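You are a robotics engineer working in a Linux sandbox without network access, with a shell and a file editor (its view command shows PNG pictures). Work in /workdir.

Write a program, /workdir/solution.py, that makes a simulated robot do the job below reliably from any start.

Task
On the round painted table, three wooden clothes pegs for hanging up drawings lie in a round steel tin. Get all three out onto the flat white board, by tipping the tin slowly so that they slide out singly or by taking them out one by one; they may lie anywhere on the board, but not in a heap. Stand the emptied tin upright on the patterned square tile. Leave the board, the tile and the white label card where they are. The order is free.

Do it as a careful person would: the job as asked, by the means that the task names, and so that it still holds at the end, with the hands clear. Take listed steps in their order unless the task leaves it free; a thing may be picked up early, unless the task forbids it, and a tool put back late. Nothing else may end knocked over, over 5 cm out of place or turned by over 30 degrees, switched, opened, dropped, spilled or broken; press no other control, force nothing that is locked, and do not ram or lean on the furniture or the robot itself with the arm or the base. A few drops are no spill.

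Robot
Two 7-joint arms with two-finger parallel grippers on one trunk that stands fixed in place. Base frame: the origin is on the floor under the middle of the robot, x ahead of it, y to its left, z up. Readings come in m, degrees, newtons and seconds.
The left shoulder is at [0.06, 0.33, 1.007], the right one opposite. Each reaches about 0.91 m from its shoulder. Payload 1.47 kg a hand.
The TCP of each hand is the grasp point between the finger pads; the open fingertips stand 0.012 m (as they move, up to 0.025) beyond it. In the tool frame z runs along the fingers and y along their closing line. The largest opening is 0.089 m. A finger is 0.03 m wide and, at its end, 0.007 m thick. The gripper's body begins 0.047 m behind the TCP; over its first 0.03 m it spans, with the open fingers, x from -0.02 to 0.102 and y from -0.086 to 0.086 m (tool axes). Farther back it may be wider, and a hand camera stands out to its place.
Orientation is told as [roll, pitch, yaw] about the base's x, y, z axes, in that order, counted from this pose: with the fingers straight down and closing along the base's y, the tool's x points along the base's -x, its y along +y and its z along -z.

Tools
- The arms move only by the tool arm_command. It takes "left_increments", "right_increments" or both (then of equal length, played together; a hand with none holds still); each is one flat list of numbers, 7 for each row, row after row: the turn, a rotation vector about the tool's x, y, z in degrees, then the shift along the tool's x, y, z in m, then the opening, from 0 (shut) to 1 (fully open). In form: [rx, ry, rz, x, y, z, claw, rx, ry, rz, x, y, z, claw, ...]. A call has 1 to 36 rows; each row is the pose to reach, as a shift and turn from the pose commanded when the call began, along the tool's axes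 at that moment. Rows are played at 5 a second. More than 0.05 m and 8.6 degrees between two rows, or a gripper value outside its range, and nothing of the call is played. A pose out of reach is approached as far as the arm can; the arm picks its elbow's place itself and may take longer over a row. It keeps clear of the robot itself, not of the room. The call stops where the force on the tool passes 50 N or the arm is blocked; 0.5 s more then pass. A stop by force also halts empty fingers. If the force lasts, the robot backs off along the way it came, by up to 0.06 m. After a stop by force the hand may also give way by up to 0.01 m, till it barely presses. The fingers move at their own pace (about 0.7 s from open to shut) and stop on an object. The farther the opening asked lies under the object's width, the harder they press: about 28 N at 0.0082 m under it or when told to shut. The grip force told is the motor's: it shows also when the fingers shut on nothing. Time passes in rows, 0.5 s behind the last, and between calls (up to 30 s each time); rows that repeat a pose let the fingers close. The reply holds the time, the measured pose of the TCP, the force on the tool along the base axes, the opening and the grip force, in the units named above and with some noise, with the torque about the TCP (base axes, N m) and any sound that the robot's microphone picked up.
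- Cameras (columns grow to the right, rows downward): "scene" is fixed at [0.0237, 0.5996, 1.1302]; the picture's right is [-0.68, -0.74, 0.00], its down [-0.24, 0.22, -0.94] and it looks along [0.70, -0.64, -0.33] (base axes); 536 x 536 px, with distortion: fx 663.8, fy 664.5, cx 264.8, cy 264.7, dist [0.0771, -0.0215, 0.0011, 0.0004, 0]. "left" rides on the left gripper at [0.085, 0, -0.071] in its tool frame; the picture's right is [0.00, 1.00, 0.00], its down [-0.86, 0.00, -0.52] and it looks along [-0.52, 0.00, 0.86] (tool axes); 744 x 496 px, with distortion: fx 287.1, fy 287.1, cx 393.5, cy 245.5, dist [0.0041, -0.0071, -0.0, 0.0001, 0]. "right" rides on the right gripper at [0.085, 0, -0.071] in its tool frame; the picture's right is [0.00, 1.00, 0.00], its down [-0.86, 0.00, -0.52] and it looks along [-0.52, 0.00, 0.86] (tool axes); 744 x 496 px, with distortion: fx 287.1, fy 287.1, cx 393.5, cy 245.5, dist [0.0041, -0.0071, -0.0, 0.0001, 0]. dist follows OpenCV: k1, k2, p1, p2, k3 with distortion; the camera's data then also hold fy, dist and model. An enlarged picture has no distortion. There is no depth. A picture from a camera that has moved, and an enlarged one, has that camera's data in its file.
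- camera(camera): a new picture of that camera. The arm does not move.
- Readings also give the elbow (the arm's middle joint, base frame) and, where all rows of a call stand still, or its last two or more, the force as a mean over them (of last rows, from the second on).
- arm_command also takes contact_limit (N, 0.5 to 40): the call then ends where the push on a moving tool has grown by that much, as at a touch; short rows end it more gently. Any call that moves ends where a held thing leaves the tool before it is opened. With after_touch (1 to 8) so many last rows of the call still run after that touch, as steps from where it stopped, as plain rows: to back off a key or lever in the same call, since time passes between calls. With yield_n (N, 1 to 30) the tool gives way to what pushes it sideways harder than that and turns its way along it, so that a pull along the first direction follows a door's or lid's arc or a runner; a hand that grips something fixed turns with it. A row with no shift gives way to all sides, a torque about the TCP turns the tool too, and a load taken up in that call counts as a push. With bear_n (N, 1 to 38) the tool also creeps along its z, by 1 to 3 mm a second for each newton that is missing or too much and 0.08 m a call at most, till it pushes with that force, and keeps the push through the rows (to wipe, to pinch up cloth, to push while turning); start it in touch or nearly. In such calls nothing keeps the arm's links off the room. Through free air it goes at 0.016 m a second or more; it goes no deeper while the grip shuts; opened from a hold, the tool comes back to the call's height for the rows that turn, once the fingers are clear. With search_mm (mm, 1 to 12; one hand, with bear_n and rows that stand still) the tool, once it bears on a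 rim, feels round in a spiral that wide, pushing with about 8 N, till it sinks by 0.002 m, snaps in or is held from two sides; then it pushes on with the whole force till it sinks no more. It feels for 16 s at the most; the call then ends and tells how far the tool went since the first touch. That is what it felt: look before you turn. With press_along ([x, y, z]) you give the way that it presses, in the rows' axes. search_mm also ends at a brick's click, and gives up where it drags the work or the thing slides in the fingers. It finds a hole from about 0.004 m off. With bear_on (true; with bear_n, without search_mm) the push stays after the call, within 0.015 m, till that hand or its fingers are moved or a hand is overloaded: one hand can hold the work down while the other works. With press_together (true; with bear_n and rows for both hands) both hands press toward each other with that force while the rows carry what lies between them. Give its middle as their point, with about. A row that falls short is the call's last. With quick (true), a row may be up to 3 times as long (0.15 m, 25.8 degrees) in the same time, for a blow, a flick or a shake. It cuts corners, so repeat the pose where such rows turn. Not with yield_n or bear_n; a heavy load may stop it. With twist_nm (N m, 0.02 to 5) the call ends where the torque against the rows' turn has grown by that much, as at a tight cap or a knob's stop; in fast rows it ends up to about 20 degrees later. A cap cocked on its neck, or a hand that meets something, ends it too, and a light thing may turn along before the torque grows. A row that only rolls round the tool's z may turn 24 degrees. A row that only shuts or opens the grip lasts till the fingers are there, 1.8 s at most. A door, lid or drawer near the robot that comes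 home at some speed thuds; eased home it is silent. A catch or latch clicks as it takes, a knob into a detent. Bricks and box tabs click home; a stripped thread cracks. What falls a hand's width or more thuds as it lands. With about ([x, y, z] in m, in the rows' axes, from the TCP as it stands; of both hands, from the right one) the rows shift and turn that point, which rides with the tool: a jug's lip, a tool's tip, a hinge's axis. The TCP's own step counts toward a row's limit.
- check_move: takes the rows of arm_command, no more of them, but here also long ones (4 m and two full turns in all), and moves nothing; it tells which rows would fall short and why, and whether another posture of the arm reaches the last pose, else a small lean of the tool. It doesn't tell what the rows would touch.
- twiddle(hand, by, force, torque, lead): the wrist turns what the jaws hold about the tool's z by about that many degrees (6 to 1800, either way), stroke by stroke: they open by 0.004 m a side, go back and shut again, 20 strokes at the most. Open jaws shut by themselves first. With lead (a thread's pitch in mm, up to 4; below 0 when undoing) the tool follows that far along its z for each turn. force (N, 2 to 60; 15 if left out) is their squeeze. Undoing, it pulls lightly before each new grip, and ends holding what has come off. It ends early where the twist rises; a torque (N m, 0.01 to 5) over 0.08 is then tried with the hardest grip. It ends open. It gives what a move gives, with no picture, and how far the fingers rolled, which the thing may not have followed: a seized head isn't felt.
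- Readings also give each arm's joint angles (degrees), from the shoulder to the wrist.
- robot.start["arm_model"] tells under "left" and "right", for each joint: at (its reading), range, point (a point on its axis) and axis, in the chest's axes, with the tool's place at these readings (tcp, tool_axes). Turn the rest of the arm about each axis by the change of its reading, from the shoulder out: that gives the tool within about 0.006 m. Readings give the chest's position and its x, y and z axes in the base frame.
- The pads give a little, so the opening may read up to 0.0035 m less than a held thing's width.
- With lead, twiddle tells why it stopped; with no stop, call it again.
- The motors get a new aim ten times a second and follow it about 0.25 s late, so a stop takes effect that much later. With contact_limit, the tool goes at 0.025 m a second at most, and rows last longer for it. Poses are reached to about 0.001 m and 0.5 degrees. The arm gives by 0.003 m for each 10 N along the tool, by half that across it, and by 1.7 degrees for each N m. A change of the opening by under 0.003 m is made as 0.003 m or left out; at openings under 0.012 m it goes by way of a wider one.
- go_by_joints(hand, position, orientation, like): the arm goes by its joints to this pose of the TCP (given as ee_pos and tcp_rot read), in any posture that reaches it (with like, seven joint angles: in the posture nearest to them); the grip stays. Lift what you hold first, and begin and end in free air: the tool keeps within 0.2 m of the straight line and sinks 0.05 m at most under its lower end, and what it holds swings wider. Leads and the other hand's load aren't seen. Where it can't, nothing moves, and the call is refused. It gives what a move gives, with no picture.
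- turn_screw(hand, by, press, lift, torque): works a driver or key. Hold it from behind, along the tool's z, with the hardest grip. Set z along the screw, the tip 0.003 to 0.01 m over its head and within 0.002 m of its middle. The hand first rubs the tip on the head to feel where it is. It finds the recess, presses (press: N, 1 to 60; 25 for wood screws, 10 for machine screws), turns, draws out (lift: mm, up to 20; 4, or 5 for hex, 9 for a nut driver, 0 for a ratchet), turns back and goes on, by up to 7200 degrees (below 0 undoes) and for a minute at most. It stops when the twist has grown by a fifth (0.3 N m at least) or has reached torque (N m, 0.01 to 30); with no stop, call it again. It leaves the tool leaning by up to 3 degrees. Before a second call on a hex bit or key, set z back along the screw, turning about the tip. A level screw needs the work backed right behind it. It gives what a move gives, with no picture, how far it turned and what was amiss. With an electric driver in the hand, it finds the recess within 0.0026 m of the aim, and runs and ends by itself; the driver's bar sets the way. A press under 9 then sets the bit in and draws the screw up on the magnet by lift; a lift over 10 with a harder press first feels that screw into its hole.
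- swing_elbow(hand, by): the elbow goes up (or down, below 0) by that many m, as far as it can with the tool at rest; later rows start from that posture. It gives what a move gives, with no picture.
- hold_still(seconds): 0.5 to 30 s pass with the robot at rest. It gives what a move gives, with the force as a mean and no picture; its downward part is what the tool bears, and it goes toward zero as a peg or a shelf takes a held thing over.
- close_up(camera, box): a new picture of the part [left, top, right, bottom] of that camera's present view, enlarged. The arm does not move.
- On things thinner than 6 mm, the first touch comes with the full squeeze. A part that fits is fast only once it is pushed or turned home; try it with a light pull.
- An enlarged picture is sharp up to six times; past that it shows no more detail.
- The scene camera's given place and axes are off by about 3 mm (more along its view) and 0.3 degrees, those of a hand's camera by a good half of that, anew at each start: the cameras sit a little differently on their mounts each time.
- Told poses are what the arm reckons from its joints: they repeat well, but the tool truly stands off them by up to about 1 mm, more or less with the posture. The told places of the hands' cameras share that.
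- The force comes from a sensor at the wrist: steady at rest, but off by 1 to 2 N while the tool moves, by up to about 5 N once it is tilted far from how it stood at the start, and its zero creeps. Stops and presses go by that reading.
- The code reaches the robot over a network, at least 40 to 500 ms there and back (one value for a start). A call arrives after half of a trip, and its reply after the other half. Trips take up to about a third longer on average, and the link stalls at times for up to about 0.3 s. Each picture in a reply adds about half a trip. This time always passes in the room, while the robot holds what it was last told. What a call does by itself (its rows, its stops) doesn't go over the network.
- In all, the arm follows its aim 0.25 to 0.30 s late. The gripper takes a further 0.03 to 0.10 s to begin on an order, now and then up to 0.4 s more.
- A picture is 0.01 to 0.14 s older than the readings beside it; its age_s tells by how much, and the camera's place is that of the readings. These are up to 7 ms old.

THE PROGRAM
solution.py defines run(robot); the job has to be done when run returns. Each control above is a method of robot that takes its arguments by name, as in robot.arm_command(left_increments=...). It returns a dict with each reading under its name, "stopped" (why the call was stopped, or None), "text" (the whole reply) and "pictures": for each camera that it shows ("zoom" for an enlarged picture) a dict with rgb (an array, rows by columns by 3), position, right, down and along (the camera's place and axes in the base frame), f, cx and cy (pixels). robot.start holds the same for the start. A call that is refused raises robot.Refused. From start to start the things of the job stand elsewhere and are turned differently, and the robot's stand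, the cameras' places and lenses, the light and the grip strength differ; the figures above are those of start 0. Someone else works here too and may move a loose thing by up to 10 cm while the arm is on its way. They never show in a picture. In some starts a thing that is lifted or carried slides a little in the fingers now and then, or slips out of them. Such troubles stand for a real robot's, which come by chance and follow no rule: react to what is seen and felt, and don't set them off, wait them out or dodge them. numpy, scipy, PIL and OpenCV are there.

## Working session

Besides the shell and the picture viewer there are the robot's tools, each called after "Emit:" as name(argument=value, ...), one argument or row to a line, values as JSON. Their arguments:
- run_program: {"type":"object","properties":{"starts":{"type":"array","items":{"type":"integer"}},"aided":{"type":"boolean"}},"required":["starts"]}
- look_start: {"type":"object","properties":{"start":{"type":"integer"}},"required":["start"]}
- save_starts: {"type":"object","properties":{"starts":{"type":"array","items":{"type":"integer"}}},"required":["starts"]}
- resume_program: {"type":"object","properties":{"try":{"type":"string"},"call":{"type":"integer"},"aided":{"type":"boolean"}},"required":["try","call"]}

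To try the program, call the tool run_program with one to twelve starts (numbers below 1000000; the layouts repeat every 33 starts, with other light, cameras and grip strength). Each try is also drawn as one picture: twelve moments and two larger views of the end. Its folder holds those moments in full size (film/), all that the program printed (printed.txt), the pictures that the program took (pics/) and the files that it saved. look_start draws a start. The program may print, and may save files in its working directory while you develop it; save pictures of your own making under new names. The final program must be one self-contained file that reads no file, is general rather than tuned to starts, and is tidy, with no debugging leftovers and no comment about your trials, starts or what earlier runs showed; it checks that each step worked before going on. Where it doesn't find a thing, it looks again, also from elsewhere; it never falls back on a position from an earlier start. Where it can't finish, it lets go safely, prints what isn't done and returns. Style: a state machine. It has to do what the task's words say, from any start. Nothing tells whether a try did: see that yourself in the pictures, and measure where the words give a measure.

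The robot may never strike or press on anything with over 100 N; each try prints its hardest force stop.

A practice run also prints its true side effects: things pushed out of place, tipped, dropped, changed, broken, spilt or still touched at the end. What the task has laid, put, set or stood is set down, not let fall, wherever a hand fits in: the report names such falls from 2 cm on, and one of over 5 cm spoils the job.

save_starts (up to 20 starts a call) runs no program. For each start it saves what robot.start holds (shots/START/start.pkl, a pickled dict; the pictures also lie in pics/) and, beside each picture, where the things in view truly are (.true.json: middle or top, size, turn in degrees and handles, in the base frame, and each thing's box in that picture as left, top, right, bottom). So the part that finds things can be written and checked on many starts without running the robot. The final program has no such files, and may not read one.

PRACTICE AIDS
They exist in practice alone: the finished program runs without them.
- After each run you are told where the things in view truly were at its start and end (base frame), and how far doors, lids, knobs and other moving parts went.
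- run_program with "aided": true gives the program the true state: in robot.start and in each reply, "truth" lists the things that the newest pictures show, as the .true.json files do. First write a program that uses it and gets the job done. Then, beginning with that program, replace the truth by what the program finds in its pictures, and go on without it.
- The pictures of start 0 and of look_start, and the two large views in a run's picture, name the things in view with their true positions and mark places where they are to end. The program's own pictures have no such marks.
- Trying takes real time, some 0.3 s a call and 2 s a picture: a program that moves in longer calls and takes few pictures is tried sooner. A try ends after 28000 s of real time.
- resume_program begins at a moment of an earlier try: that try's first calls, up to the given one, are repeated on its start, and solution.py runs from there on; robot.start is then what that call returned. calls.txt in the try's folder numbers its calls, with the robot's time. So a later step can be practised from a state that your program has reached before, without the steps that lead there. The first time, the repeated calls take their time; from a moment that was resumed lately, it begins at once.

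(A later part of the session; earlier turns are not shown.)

```bash
cd /workdir; cut -c1-210 runs/006_start29/log.txt | sed -n '1,200p' | grep -v '^VIEW' | head -80
```

```text
LOG 0.0 l  __init__ tip=[0.4386, 0.3, 1.0148] hpr=[-180.0, 0.1, 0.1] q=[58, -28, -43, 123, -19, 79, -158] F=[0.0, 0.0, 0.0] w=0.0889 g=0.0 stop= 
LOG 0.0 r  __init__ tip=[0.446, -0.1228, 0.9695] hpr=[180.0, 0.0, 0.0] q=[40, -7, -11, 120, -2, 67, -151] F=[0.0, 0.0, 0.0] w=0.0889 g=0.0 stop= 
LOG 1.3 l get_ready move tip=[0.4377, 0.2998, 1.0847] hpr=[-180.0, 0.1, 0.1] q=[59, -27, -41, 111, -17, 90, -159] F=[-0.1, -0.2, -0.4] w=0.0889 g=0.0 stop= []
LOG 2.8 r get_ready move tip=[0.4458, -0.1222, 1.0851] hpr=[180.0, 0.0, -0.1] q=[40, -7, -10, 101, -1, 86, -151] F=[0.2, -0.1, 0.0] w=0.0889 g=0.1 stop= []
LOG 4.4 r take_over swing tip=[0.3161, -0.3303, 1.1172] hpr=[150.4, 0.0, -0.2] q=[2, -40, -2, 122, -1, 98, -149] F=[-0.1, 0.3, 0.7] w=0.0889 g=0.0 stop= []
LOG 5.7 l take_over swing tip=[0.4858, 0.1273, 1.104] hpr=[-184.3, 0.0, -0.1] q=[66, 0, -41, 90, 0, 90, -159] F=[-0.6, 0.0, -0.2] w=0.0889 g=0.1 stop= []
LOG 9.5 l take_over swing tip=[0.5491, 0.0981, 1.0767] hpr=[-25.5, 37.2, 0.2] q=[26, -16, 0, 128, 0, 31, 0] F=[0.4, -0.4, -1.8] w=0.0889 g=0.1 stop= []
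LOG 10.3 l survey move tip=[0.5492, 0.0981, 1.0766] hpr=[-25.5, 37.2, 0.2] q=[26, -16, 0, 128, 0, 31, 0] F=[0.4, -0.5, -1.7] w=0.0889 g=0.1 stop= []
plan 12 Pose(tip=array([0.68684766, 0.10875932, 0.71211868]), heading=-7.0, pitch=12, roll=0) 0.0215 0.0035 Block(centre=array([ 0.626, -0.115]), yaw=-1.4210854715202004e-14, size=(0.072, 0.012, 0.01), foot=0.7
LOG 13.8 l pick_peg move tip=[0.6865, 0.1089, 0.7969] hpr=[-7.0, 12.1, -0.1] q=[21, 38, -1, 92, -3, 39, 16] F=[0.0, -0.3, -0.7] w=0.0889 g=0.1 stop= []
plan 12 Pose(tip=array([0.68684766, 0.10875932, 0.71211868]), heading=-7.0, pitch=12, roll=0) 0.0215 0.0035 Block(centre=array([ 0.626, -0.115]), yaw=-1.4210854715202004e-14, size=(0.072, 0.012, 0.01), foot=0.7
LOG 14.9 l pick_peg move tip=[0.6868, 0.1088, 0.7676] hpr=[-7.0, 12.1, -0.0] q=[21, 41, -1, 92, -3, 35, 16] F=[0.1, -0.1, -0.7] w=0.0215 g=0.0 stop= []
LOG 19.3 l pick_peg lower tip=[0.6868, 0.109, 0.7097] hpr=[-7.0, 12.0, -0.1] q=[21, 47, -1, 92, -3, 30, 16] F=[-0.1, 0.0, 1.4] w=0.0215 g=0.1 stop= []
LOG 20.5 l pick_peg fingers tip=[0.6871, 0.1088, 0.7097] hpr=[-7.0, 12.0, -0.1] q=[21, 47, -1, 92, -3, 30, 16] F=[0.5, 0.3, 1.9] w=0.0125 g=23.1 stop= []
LOG 22.1 l pick_peg move tip=[0.6866, 0.1092, 0.7673] hpr=[-7.0, 12.0, -0.1] q=[21, 41, -1, 92, -3, 35, 16] F=[0.3, -0.3, -0.7] w=0.0125 g=23.0 stop= []
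LOG 25.8 l lay_peg move tip=[0.6259, -0.1162, 0.767] hpr=[0.2, 11.9, -0.1] q=[43, 55, -4, 67, -6, 50, 44] F=[0.3, -0.2, -0.8] w=0.0125 g=23.2 stop= []
LOG 29.4 l lay_peg lower tip=[0.6262, -0.1162, 0.7179] hpr=[0.2, 11.9, -0.1] q=[43, 60, -4, 66, -6, 45, 45] F=[0.1, 0.0, 0.2] w=0.0125 g=22.5 stop=stopped in row 15 (left hand): the force on the tool changed by
set at 0.0007401297742921642
LOG 30.4 l lay_peg fingers tip=[0.6262, -0.1162, 0.7178] hpr=[0.2, 11.9, -0.1] q=[43, 60, -4, 66, -6, 45, 45] F=[0.4, -0.3, -0.5] w=0.0246 g=0.0 stop= []
LOG 31.6 l lay_peg move tip=[0.6257, -0.1164, 0.7766] hpr=[-0.4, 12.2, 0.2] q=[43, 54, -4, 67, -6, 51, 44] F=[0.4, -0.3, -1.2] w=0.0246 g=0.0 stop= []
LOG 35.4 l survey move tip=[0.5496, 0.0975, 1.0763] hpr=[-25.4, 37.6, 0.1] q=[38, -16, -11, 128, -7, 31, 5] F=[0.8, -0.4, -2.1] w=0.0889 g=0.0 stop= []
LOG 36.5 l survey swing tip=[0.5496, 0.0977, 1.0758] hpr=[-25.5, 37.5, 0.1] q=[26, -16, 0, 128, 0, 30, 0] F=[0.9, -0.4, -1.9] w=0.0889 g=0.0 stop= []
plan 0 Pose(tip=array([0.68984766, 0.13475932, 0.709     ]), heading=-7.0, pitch=0, roll=0) 0.0215 0.0035 Block(centre=array([ 0.626, -0.079]), yaw=-1.4210854715202004e-14, size=(0.072, 0.012, 0.01), foot=0.717
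LOG 40.0 l pick_peg move tip=[0.6896, 0.1356, 0.7968] hpr=[-6.9, 0.0, 0.0] q=[18, 46, -2, 74, 1, 60, 10] F=[0.2, -0.1, -0.5] w=0.0889 g=0.1 stop= []
plan 0 Pose(tip=array([0.68984766, 0.13475932, 0.709     ]), heading=-7.0, pitch=0, roll=0) 0.0215 0.0035 Block(centre=array([ 0.626, -0.079]), yaw=-1.4210854715202004e-14, size=(0.072, 0.012, 0.01), foot=0.717
LOG 41.7 l pick_peg move tip=[0.6897, 0.1351, 0.7674] hpr=[-6.9, 0.0, 0.0] q=[18, 48, -2, 75, 1, 57, 10] F=[0.2, 0.0, -0.2] w=0.0218 g=0.1 stop= []
LOG 46.6 l pick_peg lower tip=[0.6901, 0.1348, 0.7088] hpr=[-6.9, 0.0, 0.0] q=[18, 54, -2, 75, 1, 51, 10] F=[0.3, -0.2, 0.5] w=0.0218 g=0.1 stop=stopped in row 21 (left hand): the force on the tool changed by a
LOG 47.6 l pick_peg fingers tip=[0.6901, 0.1349, 0.7092] hpr=[-6.9, 0.0, 0.1] q=[18, 54, -2, 75, 1, 51, 10] F=[0.2, 0.2, 1.1] w=0.0125 g=22.5 stop= []
LOG 49.1 l pick_peg move tip=[0.6893, 0.1345, 0.7669] hpr=[-6.9, 0.0, 0.0] q=[18, 48, -2, 75, 1, 57, 10] F=[-0.1, -0.1, -0.3] w=0.0125 g=22.8 stop= []
LOG 52.7 l lay_peg move tip=[0.6258, -0.08, 0.7668] hpr=[-0.2, -0.2, 0.0] q=[36, 60, -1, 55, 1, 66, 35] F=[0.1, -0.1, 0.0] w=0.0125 g=22.9 stop= []
LOG 56.6 l lay_peg lower tip=[0.6261, -0.0805, 0.7174] hpr=[-0.2, -0.2, 0.0] q=[36, 64, -1, 55, 1, 61, 35] F=[0.6, 0.0, 0.4] w=0.0125 g=22.9 stop=stopped in row 16 (left hand): the force on the tool changed by 
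set at 0.0006001584008974437
LOG 57.6 l lay_peg fingers tip=[0.6251, -0.0803, 0.7174] hpr=[-0.2, -0.2, 0.0] q=[36, 64, -1, 55, 1, 61, 35] F=[0.2, -0.2, 0.1] w=0.0246 g=0.1 stop= []
LOG 58.8 l lay_peg move tip=[0.6257, -0.0799, 0.7768] hpr=[0.3, 0.3, 0.0] q=[36, 58, -1, 56, 1, 66, 36] F=[0.3, -0.2, -0.1] w=0.0246 g=0.1 stop= []
LOG 62.3 l survey move tip=[0.547, 0.0983, 1.076] hpr=[-25.3, 37.6, 0.1] q=[34, -17, -8, 129, -5, 30, 4] F=[1.2, -0.5, -2.1] w=0.0889 g=0.0 stop= []
plan 0 Pose(tip=array([0.693, 0.161, 0.709]), heading=-7.0, pitch=0, roll=0) 0.024 0.006 Block(centre=array([ 0.626, -0.043]), yaw=-1.4210854715202004e-14, size=(0.072, 0.012, 0.01), foot=0.717)
LOG 65.9 l pick_peg move tip=[0.6919, 0.1618, 0.7968] hpr=[-6.9, -0.1, -0.1] q=[23, 46, -11, 76, 9, 60, 3] F=[0.2, 0.0, 0.0] w=0.0889 g=0.0 stop= []
plan 0 Pose(tip=array([0.693, 0.161, 0.709]), heading=-7.0, pitch=0, roll=0) 0.024 0.006 Block(centre=array([ 0.626, -0.043]), yaw=-1.4210854715202004e-14, size=(0.072, 0.012, 0.01), foot=0.717)
LOG 67.7 l pick_peg move tip=[0.6918, 0.1614, 0.7669] hpr=[-6.9, 0.0, 0.0] q=[22, 48, -11, 77, 10, 56, 3] F=[0.0, 0.2, 0.1] w=0.0242 g=0.1 stop= []
LOG 72.5 l pick_peg lower tip=[0.6922, 0.1613, 0.7066] hpr=[-6.9, -0.0, -0.1] q=[22, 54, -10, 76, 10, 51, 2] F=[-0.1, -0.1, 0.7] w=0.0242 g=0.1 stop= []
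LOG 73.5 l pick_peg fingers tip=[0.6925, 0.1608, 0.7066] hpr=[-6.9, -0.0, -0.1] q=[22, 54, -10, 76, 10, 51, 2] F=[0.7, -1.1, 2.0] w=0.0125 g=22.8 stop= []
LOG 75.0 l pick_peg move tip=[0.6914, 0.162, 0.7673] hpr=[-6.9, -0.1, -0.1] q=[22, 48, -10, 77, 9, 56, 3] F=[0.2, 0.1, -0.4] w=0.0125 g=23.0 stop= []
LOG 78.4 l lay_peg move tip=[0.6254, -0.0425, 0.7667] hpr=[0.1, 0.2, -0.1] q=[39, 53, -9, 67, 8, 60, 30] F=[0.6, 0.1, -0.2] w=0.0125 g=22.7 stop= []
LOG 82.2 l lay_peg lower tip=[0.6251, -0.0422, 0.715] hpr=[0.1, 0.2, -0.1] q=[39, 58, -8, 68, 9, 55, 29] F=[0.5, -0.1, 0.6] w=0.0125 g=22.5 stop=stopped in row 15 (left hand): the force on the tool changed by a
set at 0.0010001980009107792
LOG 83.2 l lay_peg fingers tip=[0.625, -0.0422, 0.7149] hpr=[0.1, 0.2, -0.1] q=[39, 58, -8, 68, 9, 55, 29] F=[0.4, 0.0, -0.1] w=0.0246 g=0.1 stop= []
LOG 84.3 l lay_peg move tip=[0.6264, -0.0434, 0.7768] hpr=[0.1, 0.2, 0.0] q=[39, 52, -9, 66, 8, 62, 30] F=[0.2, -0.1, -0.4] w=0.0246 g=0.2 stop= []
LOG 87.9 l survey move tip=[0.55, 0.0974, 1.0764] hpr=[-25.1, 37.5, 0.1] q=[42, -17, -15, 128, -9, 31, 7] F=[0.6, -0.3, -1.8] w=0.0889 g=0.0 stop= []
LOG 89.1 l survey swing tip=[0.5497, 0.0979, 1.0761] hpr=[-25.1, 37.4, 0.1] q=[25, -16, 0, 128, 0, 30, 0] F=[0.8, -0.4, -1.6] w=0.0889 g=0.1 stop= []
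LOG 92.2 l pick_tin move tip=[0.6392, 0.0975, 0.8258] hpr=[-62.2, 30.0, 8.3] q=[21, 23, 0, 116, 48, 19, -87] F=[0.7, -0.1, -1.0] w=0.0889 g=0.1 stop= []
pinch (45, 30)
LOG 94.0 l pick_tin move tip=[0.6386, 0.0976, 0.7669] hpr=[-62.2, 30.1, 8.4] q=[16, 31, 7, 114, 57, 12, -97] F=[0.9, -0.1, -1.3] w=0.0304 g=0.0 stop= []
LOG 95.0 l pick_tin load tip=[0.6386, 0.0976, 0.767] hpr=[-62.2, 30.1, 8.4] q=[16, 31, 7, 114, 57, 12, -97] F=[0.7, -0.2, -1.2] w=0.0304 g=0.1 stop= []
LOG 97.4 l pick_tin lower tip=[0.6389, 0.097, 0.7272] hpr=[-62.2, 30.1, 8.4] q=[12, 37, 12, 112, 62, 8, -104] F=[0.5, -0.3, -1.0] w=0.0304 g=0.0 stop= []
LOG 98.4 l pick_tin fingers tip=[0.639, 0.0974, 0.7274] hpr=[-62.1, 30.1, 8.2] q=[12, 37, 12, 112, 62, 8, -104] F=[1.4, 0.3, -0.6] w=0.0066 g=22.8 stop= []
LOG 99.8 l pick_tin move tip=[0.6389, 0.0975, 0.7512] hpr=[-62.2, 30.0, 8.4] q=[16, 33, 7, 113, 60, 11, -101] F=[0.8, 0.4, -2.7] w=0.0066 g=22.8 stop= []
LOG 100.9 l pick_tin load tip=[0.6387, 0.0973, 0.7508] hpr=[-62.2, 29.9, 8.5] q=[16, 33, 7, 113, 60, 11, -100] F=[0.8, -0.3, -3.1] w=0.0066 g=22.6 stop= []
weight 2.0600000000000005
LOG 105.2 l stand_tin move tip=[0.8092, 0.0312, 0.751] hpr=[-62.8, 30.2, 8.7] q=[23, 66, -7, 57, 38, 34, -71] F=[0.5, -0.4, -3.5] w=0.0066 g=23.1 stop= []
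LOG 107.7 l stand_tin lower tip=[0.8087, 0.0314, 0.7352] hpr=[-62.8, 30.2, 8.6] q=[22, 68, -6, 56, 38, 33, -71] F=[0.6, -0.2, -3.2] w=0.0066 g=22.4 stop=stopped in row 9 (left hand): the force on the tool chang
set at 0.00017406013325493852
LOG 108.7 l stand_tin fingers tip=[0.8097, 0.0313, 0.7354] hpr=[-62.8, 30.2, 8.6] q=[22, 68, -6, 56, 38, 33, -71] F=[0.5, 0.2, -1.2] w=0.0281 g=0.1 stop= []
LOG 109.6 l stand_tin move tip=[0.8094, 0.0313, 0.778] hpr=[-63.3, 29.9, 8.2] q=[23, 63, -7, 57, 36, 37, -69] F=[0.8, -0.2, -1.2] w=0.0281 g=0.1 stop= []
LOG 113.6 l survey move tip=[0.5511, 0.0984, 1.0768] hpr=[-25.4, 37.1, 0.1] q=[44, -17, -18, 127, -10, 32, 7] F=[1.0, 0.1, -1.9] w=0.0889 g=0.0 stop= []
LOG 114.8 l survey swing tip=[0.5498, 0.0981, 1.0762] hpr=[-25.5, 37.6, 0.2] q=[25, -16, 0, 128, 0, 30, 0] F=[0.9, 0.0, -1.8] w=0.0889 g=0.1 stop= []
```

View /workdir/runs/006_start29/film.png

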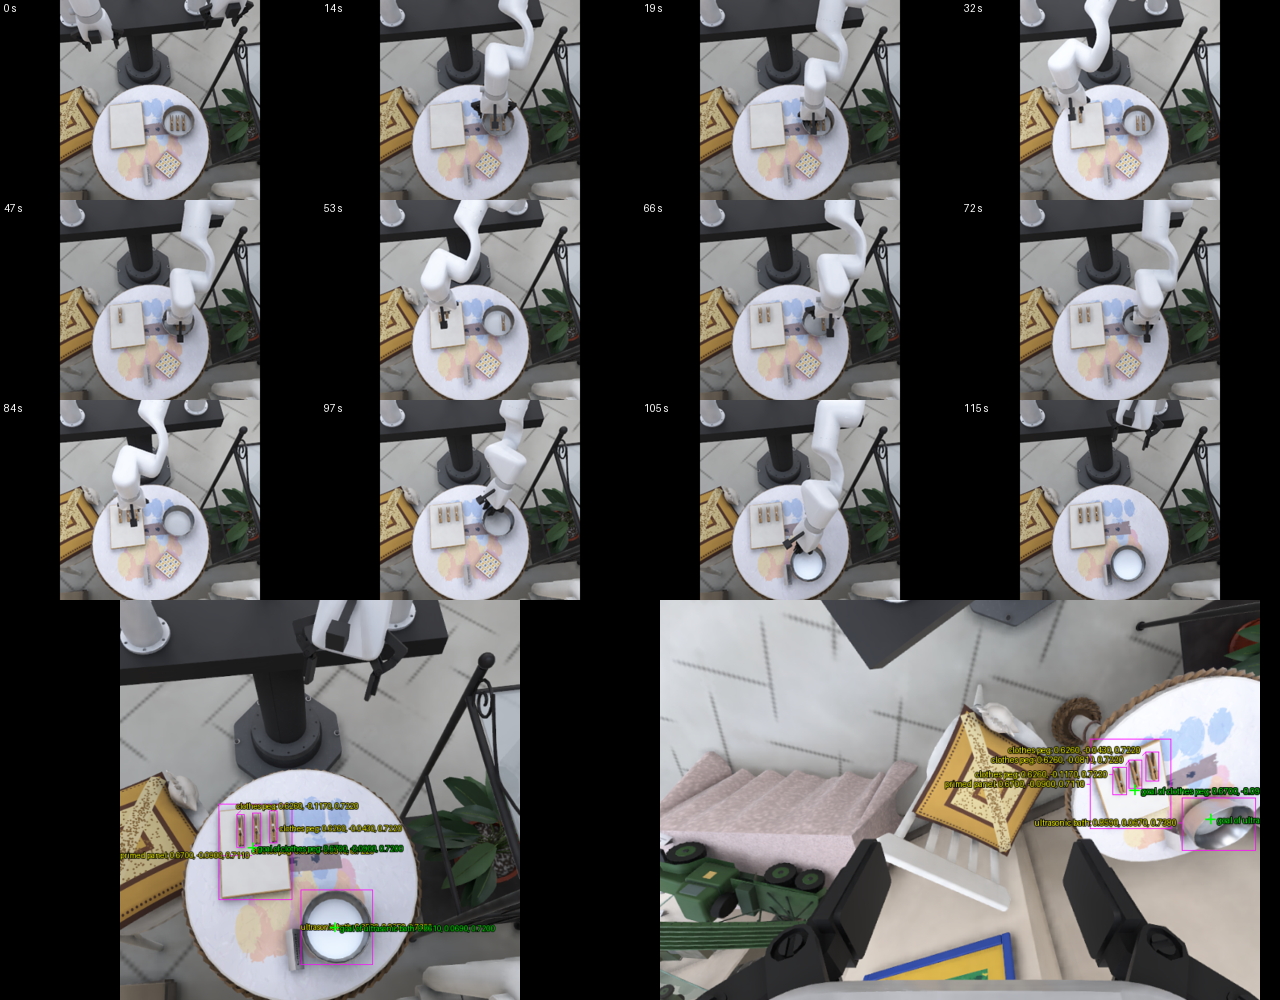

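Emit:
run_program(
  starts=[0,1,2,3,4,5,6,7,8,9,10,11],
  aided=true,
)

```text
start 0: the program ran to its end; ended at 129 s after 71 calls; force stops 0; side effects: none; picture: runs/007_start0/film.png
truly, at the start (base frame, m): clothes peg middle [0.58, 0.127, 0.714], turned -1.0 degrees; primed panel middle [0.67, -0.04, 0.711], turned 180.0 degrees; clothes peg middle [0.58, 0.101, 0.714], turned -1.0 degrees; clothes peg middle [0.581, 0.153, 0.714], turned -1.0 degrees; ultrasonic bath middle [0.58, 0.127, 0.73], turned -1.0 degrees; painted tile middle [0.74, 0.222, 0.709], turned 165.0 degrees; decorated bottle middle [0.58, 0.57, 1.087], turned -140.0 degrees
truly, at the end (base frame, m): clothes peg middle [0.626, -0.03, 0.722], turned 0.0 degrees; primed panel middle [0.67, -0.04, 0.711], turned 180.0 degrees; clothes peg middle [0.626, -0.067, 0.722], turned 0.0 degrees; clothes peg middle [0.624, 0.007, 0.722], turned 0.0 degrees; ultrasonic bath middle [0.738, 0.223, 0.738], turned 11.0 degrees
pick_peg: the fingers did not shut on one peg
Done.

start 1: the program ran to its end; ended at 128 s after 63 calls; force stops 0; side effects: none; picture: runs/007_start1/film.png
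truly, at the start (base frame, m): clothes peg middle [0.58, 0.1, 0.714], turned -180.0 degrees; primed panel middle [0.62, -0.09, 0.711], turned -180.0 degrees; clothes peg middle [0.58, 0.126, 0.714], turned -180.0 degrees; clothes peg middle [0.58, 0.074, 0.714], turned -180.0 degrees; ultrasonic bath middle [0.58, 0.1, 0.73], turned -180.0 degrees; painted tile middle [0.733, 0.111, 0.709], turned 26.0 degrees; decorated bottle middle [0.53, 0.52, 1.087], turned -140.0 degrees
truly, at the end (base frame, m): clothes peg middle [0.576, -0.081, 0.722], turned -180.0 degrees; primed panel middle [0.62, -0.09, 0.711], turned -180.0 degrees; clothes peg middle [0.576, -0.044, 0.722], turned 180.0 degrees; clothes peg middle [0.576, -0.116, 0.722], turned 180.0 degrees; ultrasonic bath middle [0.732, 0.111, 0.738], turned -174.0 degrees; decorated bottle middle [0.53, 0.52, 1.087], turned -140.0 degrees
Done.

start 2: the program ran to its end; ended at 117 s after 63 calls; force stops 0; side effects: none; picture: runs/007_start2/film.png
truly, at the start (base frame, m): clothes peg middle [0.64, 0.21, 0.714], turned 4.0 degrees; primed panel middle [0.67, -0.04, 0.711], turned -180.0 degrees; clothes peg middle [0.642, 0.184, 0.714], turned 4.0 degrees; clothes peg middle [0.638, 0.236, 0.714], turned 4.0 degrees; ultrasonic bath middle [0.64, 0.21, 0.73], turned 4.0 degrees; painted tile middle [0.791, 0.119, 0.709], turned 47.0 degrees; decorated bottle middle [0.58, 0.57, 1.087], turned -140.0 degrees
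truly, at the end (base frame, m): clothes peg middle [0.627, -0.029, 0.722], turned 0.0 degrees; primed panel middle [0.67, -0.04, 0.711], turned -180.0 degrees; clothes peg middle [0.626, -0.066, 0.722], turned 0.0 degrees; clothes peg middle [0.626, 0.008, 0.722], turned 0.0 degrees; ultrasonic bath middle [0.79, 0.121, 0.738], turned 0.0 degrees
Done.

start 3: the program ran to its end; ended at 148 s after 72 calls; force stops 0; side effects: none; picture: runs/007_start3/film.png
truly, at the start (base frame, m): clothes peg middle [0.53, 0.15, 0.714], turned -180.0 degrees; primed panel middle [0.57, -0.04, 0.711], turned -180.0 degrees; clothes peg middle [0.53, 0.176, 0.714], turned -180.0 degrees; clothes peg middle [0.53, 0.124, 0.714], turned -180.0 degrees; ultrasonic bath middle [0.53, 0.15, 0.73], turned -180.0 degrees; painted tile middle [0.708, 0.17, 0.709], turned 136.0 degrees; decorated bottle middle [0.48, 0.57, 1.087], turned -140.0 degrees; seashell lamp base with its shade middle [0.635, 0.65, 1.167], turned -180.0 degrees
truly, at the end (base frame, m): clothes peg middle [0.526, -0.031, 0.722], turned -180.0 degrees; primed panel middle [0.57, -0.04, 0.711], turned -180.0 degrees; clothes peg middle [0.526, 0.007, 0.722], turned -180.0 degrees; clothes peg middle [0.527, -0.066, 0.722], turned 180.0 degrees; ultrasonic bath middle [0.708, 0.17, 0.738], turned -172.0 degrees
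pick_peg: the fingers did not shut on one peg
Done.

start 4: the program ran to its end; ended at 130 s after 72 calls; force stops 0; side effects: none; picture: runs/007_start4/film.png
truly, at the start (base frame, m): clothes peg middle [0.58, 0.15, 0.714], turned 180.0 degrees; primed panel middle [0.62, -0.04, 0.711], turned -180.0 degrees; clothes peg middle [0.58, 0.176, 0.714], turned -180.0 degrees; clothes peg middle [0.58, 0.124, 0.714], turned 180.0 degrees; ultrasonic bath middle [0.58, 0.15, 0.73], turned -180.0 degrees; painted tile middle [0.795, 0.166, 0.709], turned -144.0 degrees; decorated bottle middle [0.53, 0.57, 1.087], turned -140.0 degrees; seashell lamp base with its shade middle [0.685, 0.65, 1.167], turned -180.0 degrees
truly, at the end (base frame, m): clothes peg middle [0.576, -0.03, 0.722], turned -180.0 degrees; primed panel middle [0.62, -0.04, 0.711], turned 180.0 degrees; clothes peg middle [0.576, 0.007, 0.722], turned 180.0 degrees; clothes peg middle [0.576, -0.067, 0.722], turned -180.0 degrees; ultrasonic bath middle [0.794, 0.166, 0.738], turned -174.0 degrees; decorated bottle middle [0.53, 0.57, 1.087], turned -140.0 degrees
pick_peg: the fingers did not shut on one peg
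Done.

start 5: the program ran to its end; ended at 128 s after 63 calls; force stops 0; side effects: none; picture: runs/007_start5/film.png
truly, at the start (base frame, m): clothes peg middle [0.549, 0.113, 0.714], turned 0.0 degrees; primed panel middle [0.57, -0.14, 0.711], turned -180.0 degrees; clothes peg middle [0.549, 0.087, 0.714], turned 0.0 degrees; clothes peg middle [0.549, 0.139, 0.714], turned 0.0 degrees; ultrasonic bath middle [0.549, 0.113, 0.73], turned 0.0 degrees; painted tile middle [0.703, 0.006, 0.709], turned 3.0 degrees; decorated bottle middle [0.48, 0.47, 1.087], turned -140.0 degrees
truly, at the end (base frame, m): clothes peg middle [0.526, -0.13, 0.722], turned 0.0 degrees; primed panel middle [0.57, -0.14, 0.711], turned -180.0 degrees; clothes peg middle [0.526, -0.166, 0.722], turned 0.0 degrees; clothes peg middle [0.526, -0.093, 0.722], turned 0.0 degrees; ultrasonic bath middle [0.702, 0.005, 0.738], turned -3.0 degrees; decorated bottle middle [0.48, 0.47, 1.087], turned -140.0 degrees
Done.

start 6: the program ran to its end; ended at 127 s after 62 calls; force stops 0; side effects: none; picture: runs/007_start6/film.png
truly, at the start (base frame, m): clothes peg middle [0.622, 0.166, 0.714], turned -157.0 degrees; primed panel middle [0.67, -0.04, 0.711], turned 180.0 degrees; clothes peg middle [0.612, 0.19, 0.714], turned -157.0 degrees; clothes peg middle [0.632, 0.142, 0.714], turned -157.0 degrees; ultrasonic bath middle [0.622, 0.166, 0.73], turned -157.0 degrees; painted tile middle [0.848, 0.181, 0.709], turned -5.0 degrees; decorated bottle middle [0.58, 0.57, 1.087], turned -140.0 degrees
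truly, at the end (base frame, m): clothes peg middle [0.625, -0.031, 0.722], turned -180.0 degrees; primed panel middle [0.67, -0.04, 0.711], turned 180.0 degrees; clothes peg middle [0.626, 0.007, 0.722], turned -180.0 degrees; clothes peg middle [0.627, -0.066, 0.722], turned -180.0 degrees; ultrasonic bath middle [0.848, 0.18, 0.738], turned -152.0 degrees; painted tile middle [0.848, 0.181, 0.709], turned -5.0 degrees; decorated bottle middle [0.58, 0.57, 1.087], turned -140.0 degrees
Done.

start 7: the program crashed; ended at 137 s after 63 calls; force stops 0; side effects: tile was pushed out of place; picture: runs/007_start7/film.png
truly, at the start (base frame, m): clothes peg middle [0.632, 0.204, 0.714], turned -179.0 degrees; primed panel middle [0.62, -0.04, 0.711], turned 180.0 degrees; clothes peg middle [0.631, 0.23, 0.714], turned -179.0 degrees; clothes peg middle [0.633, 0.178, 0.714], turned -179.0 degrees; ultrasonic bath middle [0.632, 0.204, 0.73], turned -179.0 degrees; painted tile middle [0.811, 0.137, 0.709], turned 35.0 degrees; decorated bottle middle [0.53, 0.57, 1.087], turned -140.0 degrees
truly, at the end (base frame, m): clothes peg middle [0.576, -0.03, 0.722], turned 180.0 degrees; primed panel middle [0.62, -0.04, 0.711], turned 180.0 degrees; clothes peg middle [0.576, 0.007, 0.722], turned -180.0 degrees; clothes peg middle [0.577, -0.067, 0.722], turned 180.0 degrees; ultrasonic bath middle [0.813, 0.136, 0.73], turned 178.0 degrees; painted tile middle [0.911, 0.102, 0.709], turned 68.0 degrees; decorated bottle middle [0.53, 0.57, 1.087], turned -140.0 degrees
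truly, parts that move: near radiator valve turns from 0 (shut) to 180 (open) degrees: 0 at the start, 0 to 0 on the way, 0 at the end
Traceback (most recent call last):
  File "solution.py", line 632, in run
    def run(robot): _run(_Spy(robot))
                    ~~~~^^^^^^^^^^^^^
  File "solution.py", line 576, in run
    Job(robot).run()
    ~~~~~~~~~~~~~~^^
  File "solution.py", line 430, in run
    state = state()
  File "solution.py", line 538, in pick_tin
    above = rim_pinch(hand.arm, scene.tin, *self.pinch_style)
TypeError: Value after * must be an iterable, not NoneType

start 8: the program ran to its end; ended at 143 s after 77 calls; force stops 0; side effects: none; picture: runs/007_start8/film.png
truly, at the start (base frame, m): clothes peg middle [0.58, 0.1, 0.714], turned -180.0 degrees; primed panel middle [0.62, -0.09, 0.711], turned -180.0 degrees; clothes peg middle [0.58, 0.126, 0.714], turned -180.0 degrees; clothes peg middle [0.58, 0.074, 0.714], turned -180.0 degrees; ultrasonic bath middle [0.58, 0.1, 0.73], turned -180.0 degrees; painted tile middle [0.758, 0.075, 0.709], turned 96.0 degrees; decorated bottle middle [0.53, 0.52, 1.087], turned -140.0 degrees
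truly, at the end (base frame, m): clothes peg middle [0.577, -0.08, 0.722], turned -180.0 degrees; primed panel middle [0.62, -0.09, 0.711], turned 180.0 degrees; clothes peg middle [0.576, -0.043, 0.722], turned 180.0 degrees; clothes peg middle [0.576, -0.116, 0.722], turned -180.0 degrees; ultrasonic bath middle [0.758, 0.075, 0.738], turned 176.0 degrees; painted tile middle [0.759, 0.074, 0.709], turned 96.0 degrees
stand_tin: stopped in row 13 (left hand): the held thing left the tool; the commanded pose is now the measured one
Done.

start 9: the program ran to its end; ended at 114 s after 62 calls; force stops 0; side effects: none; picture: runs/007_start9/film.png
truly, at the start (base frame, m): clothes peg middle [0.497, 0.156, 0.714], turned -176.0 degrees; primed panel middle [0.57, -0.04, 0.711], turned 180.0 degrees; clothes peg middle [0.495, 0.182, 0.714], turned -176.0 degrees; clothes peg middle [0.499, 0.13, 0.714], turned -176.0 degrees; ultrasonic bath middle [0.497, 0.156, 0.73], turned -176.0 degrees; painted tile middle [0.717, 0.193, 0.709], turned -79.0 degrees; exhibit label middle [0.79, 0.03, 0.724], turned 180.0 degrees
truly, at the end (base frame, m): clothes peg middle [0.526, -0.031, 0.722], turned -180.0 degrees; primed panel middle [0.57, -0.04, 0.711], turned 180.0 degrees; clothes peg middle [0.526, 0.007, 0.722], turned -180.0 degrees; clothes peg middle [0.526, -0.066, 0.722], turned 180.0 degrees; ultrasonic bath middle [0.716, 0.194, 0.738], turned -165.0 degrees; painted tile middle [0.717, 0.193, 0.709], turned -79.0 degrees
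Done.

start 10: the program ran to its end; ended at 145 s after 72 calls; force stops 0; side effects: none; picture: runs/007_start10/film.png
truly, at the start (base frame, m): clothes peg middle [0.56, 0.08, 0.714], turned 172.0 degrees; primed panel middle [0.62, -0.09, 0.711], turned 180.0 degrees; clothes peg middle [0.564, 0.106, 0.714], turned 172.0 degrees; clothes peg middle [0.557, 0.054, 0.714], turned 172.0 degrees; ultrasonic bath middle [0.56, 0.08, 0.73], turned 172.0 degrees; painted tile middle [0.776, 0.148, 0.709], turned -166.0 degrees; decorated bottle middle [0.53, 0.52, 1.087], turned -140.0 degrees
truly, at the end (base frame, m): clothes peg middle [0.576, -0.08, 0.722], turned -180.0 degrees; primed panel middle [0.62, -0.09, 0.711], turned 180.0 degrees; clothes peg middle [0.576, -0.043, 0.722], turned 180.0 degrees; clothes peg middle [0.576, -0.116, 0.722], turned -180.0 degrees; ultrasonic bath middle [0.775, 0.15, 0.738], turned -176.0 degrees; painted tile middle [0.776, 0.148, 0.709], turned -166.0 degrees
pick_peg: the fingers did not shut on one peg
Done.

start 11: the program ran to its end; ended at 147 s after 77 calls; force stops 0; side effects: none; picture: runs/007_start11/film.png
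truly, at the start (base frame, m): clothes peg middle [0.53, 0.1, 0.714], turned 180.0 degrees; primed panel middle [0.57, -0.09, 0.711], turned 180.0 degrees; clothes peg middle [0.53, 0.126, 0.714], turned 180.0 degrees; clothes peg middle [0.53, 0.074, 0.714], turned 180.0 degrees; ultrasonic bath middle [0.53, 0.1, 0.73], turned 180.0 degrees; painted tile middle [0.669, 0.089, 0.709], turned 175.0 degrees; decorated bottle middle [0.48, 0.52, 1.087], turned -140.0 degrees; seashell lamp base with its shade middle [0.635, 0.6, 1.167], turned 180.0 degrees
truly, at the end (base frame, m): clothes peg middle [0.527, -0.08, 0.722], turned -180.0 degrees; primed panel middle [0.57, -0.09, 0.711], turned 180.0 degrees; clothes peg middle [0.526, -0.043, 0.722], turned 180.0 degrees; clothes peg middle [0.528, -0.116, 0.722], turned -180.0 degrees; ultrasonic bath middle [0.669, 0.089, 0.738], turned 172.0 degrees; painted tile middle [0.67, 0.088, 0.709], turned 175.0 degrees; decorated bottle middle [0.48, 0.52, 1.087], turned -140.0 degrees
stand_tin: stopped in row 10 (left hand): the held thing left the tool; the commanded pose is now the measured one
Done.
```

```bash
cd /workdir; grep -E 'pick_tin|stand_tin|set at|weight|pinch|VIEW 1[0-9]' runs/007_start7/log.txt | cut -c1-330 | tail -24
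```

```text
set at 0.0018000000000000238
set at 0.0
VIEW 10 pick_peg 77.1 [('clo', [0.576, -0.03, 0.722], 180.0, 0), ('pri', [0.62, -0.04, 0.711], 180.0, 0), ('clo', [0.632, 0.23, 0.714], -179.0, 0), ('clo', [0.577, -0.067, 0.722], 180.0, 0), ('ult', [0.632, 0.204, 0.73], -179.0, 0), ('pai', [0.811, 0.137, 0.709], 35.0, 0), ('exh', [0.84, 0.03, 0.724], 180.0, 0)]
VIEW 11 lay_peg 91.3 [('clo', [0.576, -0.03, 0.722], 180.0, 0), ('pri', [0.62, -0.04, 0.711], 180.0, 0), ('clo', [0.576, 0.007, 0.772], -180.0, 0), ('clo', [0.577, -0.067, 0.722], 180.0, 0), ('ult', [0.632, 0.204, 0.73], -179.0, 0), ('pai', [0.811, 0.137, 0.709], 35.0, 0), ('exh', [0.84, 0.03, 0.724], 180.0, 0)]
set at 0.00019996039998670945
VIEW 12 survey 103.9 [('clo', [0.576, -0.03, 0.722], 180.0, 0), ('pri', [0.62, -0.04, 0.711], 180.0, 0), ('clo', [0.576, 0.007, 0.722], -180.0, 0), ('clo', [0.577, -0.067, 0.722], 180.0, 0), ('ult', [0.632, 0.204, 0.73], -179.0, 0), ('pai', [0.811, 0.137, 0.709], 35.0, 0)]
LOG 109.8 l pick_tin move tip=[0.5699, 0.2174, 0.8267] hpr=[-102.6, 0.0, 8.4] q=[22, 13, -10, 124, 4, 35, -93] F=[-0.2, 0.2, 0.2] w=0.0888 g=0.0 stop= []
VIEW 13 pick_tin 109.8 [('clo', [0.576, -0.03, 0.722], 180.0, 0), ('pri', [0.62, -0.04, 0.711], 180.0, 0), ('clo', [0.576, 0.007, 0.722], -180.0, 0), ('clo', [0.577, -0.067, 0.722], 180.0, 0), ('ult', [0.632, 0.204, 0.73], -179.0, 0), ('pai', [0.811, 0.137, 0.709], 35.0, 0), ('exh', [0.84, 0.03, 0.724], 180.0, 0)]
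pinch (90, 0)
LOG 112.3 l pick_tin move tip=[0.5703, 0.218, 0.7666] hpr=[-102.6, 0.0, 8.5] q=[21, 20, -8, 126, 6, 26, -95] F=[-0.2, 0.3, -0.1] w=0.03 g=0.1 stop= []
LOG 113.6 l pick_tin load tip=[0.5703, 0.218, 0.7667] hpr=[-102.6, 0.0, 8.5] q=[21, 20, -8, 126, 6, 26, -95] F=[-0.2, 0.4, 0.1] w=0.03 g=0.0 stop= []
LOG 116.3 l pick_tin lower tip=[0.5702, 0.218, 0.7273] hpr=[-102.6, 0.0, 8.5] q=[20, 26, -7, 125, 8, 21, -96] F=[-0.1, 0.2, 0.1] w=0.03 g=0.1 stop= []
LOG 117.8 l pick_tin fingers tip=[0.5704, 0.2181, 0.7275] hpr=[-102.4, 0.1, 8.6] q=[20, 26, -7, 126, 8, 20, -96] F=[0.6, 0.7, 0.2] w=0.0036 g=25.9 stop= []
LOG 119.5 l pick_tin move tip=[0.57, 0.2179, 0.751] hpr=[-102.5, 0.0, 8.2] q=[20, 22, -7, 125, 7, 24, -95] F=[-0.3, 0.2, -2.2] w=0.0036 g=25.3 stop= []
LOG 120.9 l pick_tin load tip=[0.5701, 0.2178, 0.7509] hpr=[-102.6, 0.0, 8.2] q=[20, 22, -7, 125, 7, 24, -95] F=[-0.3, 0.4, -2.2] w=0.0036 g=25.7 stop= []
weight 2.2
VIEW 14 stand_tin 120.9 [('clo', [0.576, -0.03, 0.722], 180.0, 0), ('pri', [0.62, -0.04, 0.711], 180.0, 0), ('clo', [0.576, 0.007, 0.722], -180.0, 0), ('clo', [0.577, -0.067, 0.722], 180.0, 0), ('ult', [0.63, 0.204, 0.752], -179.0, 2), ('pai', [0.811, 0.137, 0.709], 35.0, 0), ('exh', [0.84, 0.03, 0.724], 180.0, 0)]
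LOG 125.9 l stand_tin move tip=[0.7498, 0.1533, 0.7509] hpr=[-104.4, 0.0, 8.4] q=[18, 55, -6, 69, 6, 48, -93] F=[-0.1, 0.1, 0.1] w=0.0033 g=25.5 stop= []
VIEW 15 stand_tin 125.9 [('clo', [0.576, -0.03, 0.722], 180.0, 0), ('pri', [0.62, -0.04, 0.711], 180.0, 0), ('clo', [0.576, 0.007, 0.722], -180.0, 0), ('clo', [0.577, -0.067, 0.722], 180.0, 0), ('ult', [0.813, 0.136, 0.73], 178.0, 0), ('pai', [0.911, 0.103, 0.709], 68.0, 0), ('exh', [0.84, 0.03, 0.724], 180.0, 0)]
LOG 127.7 l stand_tin lower tip=[0.7498, 0.1527, 0.7509] hpr=[-104.5, -0.0, 8.4] q=[18, 55, -6, 69, 6, 48, -93] F=[-0.4, 0.4, 0.1] w=0.0033 g=25.4 stop=stopped in row 2 (left hand): the force on the tool changed by as much as was asked; the commanded pose now lies on the row's line, as far along as the tool got []
set at 0.01587891934296226
LOG 129.2 l stand_tin fingers tip=[0.7498, 0.1527, 0.7509] hpr=[-104.5, -0.0, 8.4] q=[18, 55, -6, 69, 6, 48, -93] F=[-0.1, 0.2, 0.0] w=0.0279 g=0.1 stop= []
LOG 130.5 l stand_tin move tip=[0.7496, 0.1528, 0.7781] hpr=[-104.5, -0.0, 8.4] q=[18, 52, -6, 69, 6, 51, -93] F=[-0.2, 0.2, -0.1] w=0.0279 g=0.0 stop= []
VIEW 16 survey 136.0 [('clo', [0.576, -0.03, 0.722], 180.0, 0), ('pri', [0.62, -0.04, 0.711], 180.0, 0), ('clo', [0.576, 0.007, 0.722], -180.0, 0), ('clo', [0.577, -0.067, 0.722], 180.0, 0), ('ult', [0.813, 0.136, 0.73], 178.0, 0), ('pai', [0.911, 0.102, 0.709], 68.0, 0)]
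```

View /workdir/runs/007_start7/film.png

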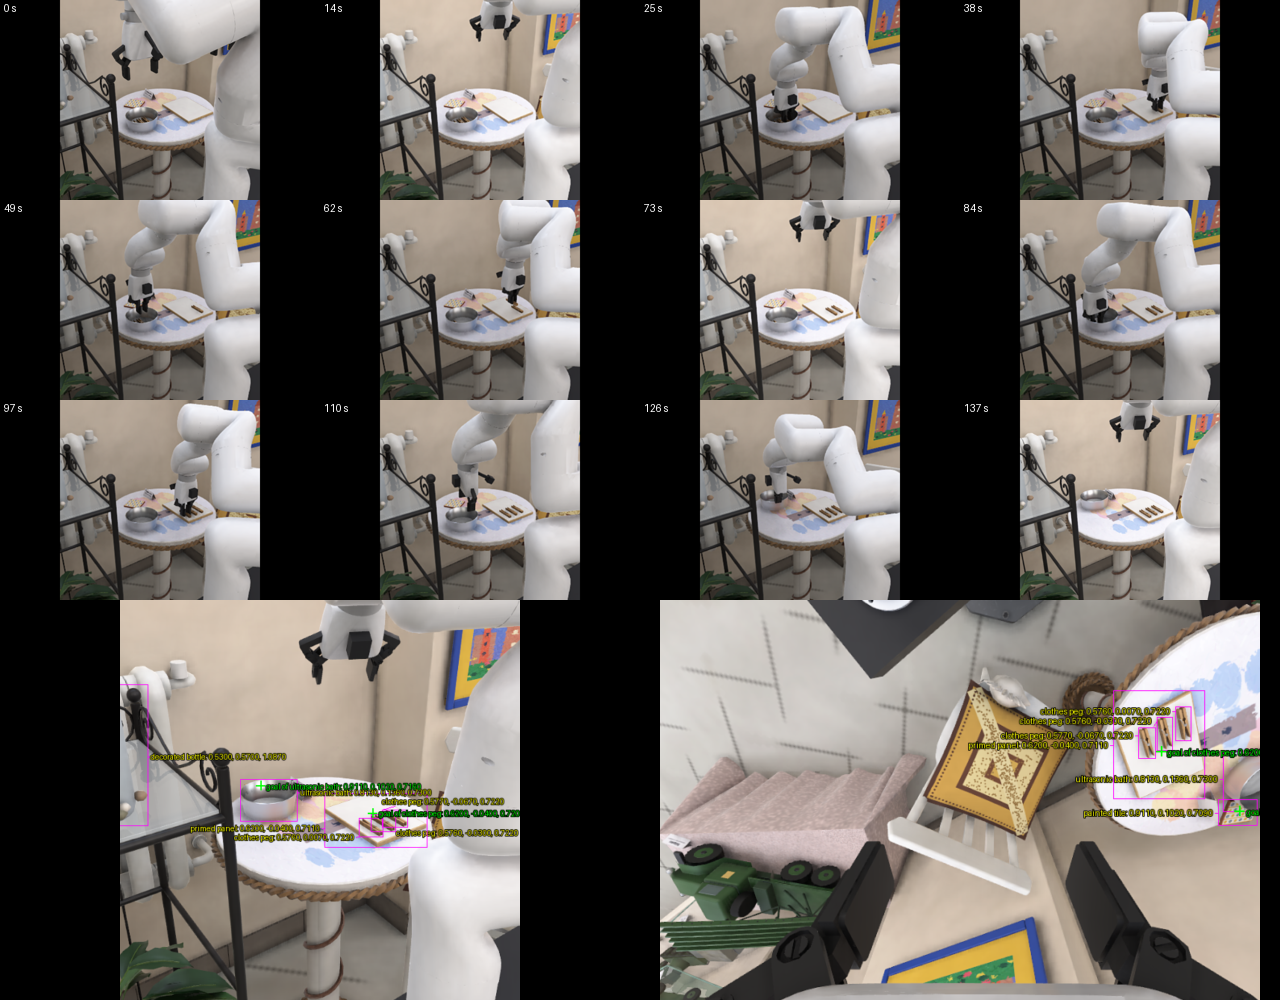

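```bash
cd /workdir; cat > dev/brief.py <<'E'
import sys,re,ast
def brief(path,pat=None):
    prev={}
    for l in open(path):
        l=l.rstrip()
        if l.startswith('VIEW'):
            head,rest=l.split(' [',1); th=ast.literal_eval('['+rest)
            cur={}
            for n,c,y,t in th: cur.setdefault(n,[]).append((tuple(c),y,t))
            ch=[f"{n}{list(x[0])}y{x[1]:.0f}t{x[2]}" for n,v in cur.items() for x in v if not any(max(abs(a-b) for a,b in zip(x[0],p[0]))<0.0015 for p in prev.get(n,[]))]
            for n,v in cur.items(): prev[n]=v if len(v)>=len(prev.get(n,[])) else v+prev[n]
            yield head+' '+' '.join(ch)
        elif l.startswith('LOG'):
            l=re.sub(r' q=\[.*?\]','',l); l=l.replace('the force on the tool changed by as much as was asked','TOUCH'); l=re.sub(r'; the commanded.*','',l).replace(' stop= []','').replace('stop=stopped in ','')
            yield l[4:170]
        else: yield l[:110]
if __name__=='__main__':
    t0,t1=(float(sys.argv[2]),float(sys.argv[3])) if len(sys.argv)>2 else (0,1e9); t=0
    for l in brief(f'/workdir/runs/{sys.argv[1]}/log.txt'):
        m=re.match(r'([\d.]+) ',l)
        if m: t=float(m.group(1))
        if t0<=t<=t1: print(l)
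E
for s in 0 3 4 10; do echo == $s; python dev/brief.py 007_start$s | grep -E 'VIEW|pick_peg (lower|fingers)' | head -12; done
```

```text
== 0
VIEW 1 run 0.0 clo[0.58, 0.127, 0.714]y-1t0 clo[0.58, 0.101, 0.714]y-1t0 clo[0.581, 0.153, 0.714]y-1t0 pri[0.67, -0.04, 0.711]y180t0 ult[0.58, 0.127, 0.73]y-1t0 pai[0.74, 0.222, 0.709]y165t0
VIEW 2 run 0.0 
VIEW 3 survey 12.8 
VIEW 4 pick_peg 15.9 exh[0.89, 0.03, 0.724]y180t0
22.2 l pick_peg lower tip=[0.5802, 0.0995, 0.7101] hpr=[-1.0, -0.1, 0.2] F=[-0.1, 0.0, 0.3] w=0.0221 g=0.0 row 20 (left hand): TOUCH
23.2 l pick_peg fingers tip=[0.5802, 0.0996, 0.7103] hpr=[-1.0, -0.1, 0.2] F=[-0.2, 0.1, 0.8] w=0.0125 g=27.3
VIEW 5 lay_peg 27.6 clo[0.625, -0.066, 0.772]y0t0
VIEW 6 survey 37.3 clo[0.625, -0.067, 0.722]y0t0
VIEW 7 pick_peg 40.5 
46.8 l pick_peg lower tip=[0.5809, 0.1246, 0.7102] hpr=[-1.0, 0.1, 0.0] F=[-0.1, -0.1, 0.6] w=0.0216 g=0.0 row 20 (left hand): TOUCH
47.7 l pick_peg fingers tip=[0.5811, 0.1245, 0.7106] hpr=[-1.0, 0.2, 0.0] F=[0.2, -0.1, 0.9] w=0.0125 g=27.8
VIEW 8 lay_peg 52.1 clo[0.625, -0.03, 0.77]y0t0 clo[0.581, 0.151, 0.714]y-1t0
== 3
VIEW 1 run 0.0 clo[0.53, 0.15, 0.714]y-180t0 clo[0.53, 0.176, 0.714]y-180t0 clo[0.53, 0.124, 0.714]y-180t0 pri[0.57, -0.04, 0.711]y-180t0 ult[0.53, 0.15, 0.73]y-180t0 pai[0.708, 0.17, 0.709]y136t0
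VIEW 2 run 0.0 
VIEW 3 survey 13.7 
VIEW 4 pick_peg 17.4 exh[0.79, 0.03, 0.724]y-180t0
24.4 l pick_peg lower tip=[0.5294, 0.1226, 0.7107] hpr=[-0.1, -0.2, -0.2] F=[0.0, -0.1, 0.3] w=0.0216 g=0.1 row 20 (left hand): TOUCH
25.6 l pick_peg fingers tip=[0.5299, 0.1223, 0.7115] hpr=[-0.1, -0.1, -0.2] F=[0.1, 0.0, 1.9] w=0.0124 g=27.9
VIEW 5 lay_peg 30.6 clo[0.526, -0.067, 0.769]y180t0
VIEW 6 survey 41.3 clo[0.527, -0.066, 0.722]y180t0
VIEW 7 pick_peg 44.9 
52.0 l pick_peg lower tip=[0.5294, 0.1475, 0.7106] hpr=[0.2, 0.1, 0.1] F=[0.1, -0.4, 0.4] w=0.0211 g=0.1 row 21 (left hand): TOUCH
53.5 l pick_peg fingers tip=[0.5294, 0.1475, 0.7109] hpr=[0.1, 0.1, 0.1] F=[0.0, -0.5, 0.5] w=0.0124 g=28.3
VIEW 8 lay_peg 58.4 clo[0.526, -0.03, 0.77]y-180t0
== 4
VIEW 1 run 0.0 clo[0.58, 0.15, 0.714]y180t0 clo[0.58, 0.176, 0.714]y-180t0 clo[0.58, 0.124, 0.714]y180t0 pri[0.62, -0.04, 0.711]y-180t0 ult[0.58, 0.15, 0.73]y-180t0 pai[0.795, 0.166, 0.709]y-144t0
VIEW 2 run 0.0 
VIEW 3 survey 11.5 
VIEW 4 pick_peg 14.7 exh[0.84, 0.03, 0.724]y-180t0
20.4 l pick_peg lower tip=[0.58, 0.1224, 0.7101] hpr=[-0.2, 0.2, 0.2] F=[0.1, 0.1, 0.3] w=0.0218 g=0.1 row 20 (left hand): TOUCH
21.4 l pick_peg fingers tip=[0.5801, 0.1224, 0.7106] hpr=[-0.2, 0.2, 0.2] F=[0.1, 0.2, 1.2] w=0.0125 g=27.0
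VIEW 5 lay_peg 26.0 clo[0.576, -0.067, 0.771]y-180t0
VIEW 6 survey 35.5 clo[0.576, -0.067, 0.722]y-180t0
VIEW 7 pick_peg 38.7 
44.7 l pick_peg lower tip=[0.5808, 0.1473, 0.7099] hpr=[-0.3, -0.3, 0.3] F=[0.2, 0.2, 0.3] w=0.0221 g=0.0 row 21 (left hand): TOUCH
45.6 l pick_peg fingers tip=[0.5808, 0.1473, 0.71] hpr=[-0.3, -0.3, 0.2] F=[0.3, 0.1, 0.4] w=0.0125 g=26.9
VIEW 8 lay_peg 50.2 clo[0.576, -0.03, 0.771]y-180t0
== 10
VIEW 1 run 0.0 clo[0.56, 0.08, 0.714]y172t0 clo[0.564, 0.106, 0.714]y172t0 clo[0.557, 0.054, 0.714]y172t0 pri[0.62, -0.09, 0.711]y180t0 ult[0.56, 0.08, 0.73]y172t0 pai[0.776, 0.148, 0.709]y-166t0
VIEW 2 run 0.0 
VIEW 3 survey 14.7 
VIEW 4 pick_peg 18.2 exh[0.84, -0.02, 0.724]y180t0
24.6 l pick_peg lower tip=[0.5568, 0.0531, 0.7101] hpr=[-8.2, -0.2, 0.1] F=[0.5, -0.1, 0.7] w=0.0216 g=0.0 row 20 (left hand): TOUCH
25.7 l pick_peg fingers tip=[0.5568, 0.0532, 0.7105] hpr=[-8.2, -0.2, 0.1] F=[0.5, 0.1, 1.0] w=0.0124 g=27.8
VIEW 5 lay_peg 30.4 clo[0.576, -0.116, 0.77]y-180t0
VIEW 6 survey 41.2 clo[0.576, -0.116, 0.722]y-180t0
VIEW 7 pick_peg 44.7 
51.6 l pick_peg lower tip=[0.5594, 0.0781, 0.7102] hpr=[-8.2, -0.0, 0.1] F=[0.1, 0.1, 0.3] w=0.022 g=0.1 row 21 (left hand): TOUCH
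52.8 l pick_peg fingers tip=[0.5596, 0.0781, 0.7107] hpr=[-8.2, 0.0, 0.0] F=[0.3, 0.2, 1.3] w=0.0124 g=27.8
VIEW 8 lay_peg 57.4 clo[0.576, -0.08, 0.77]y-180t0
```

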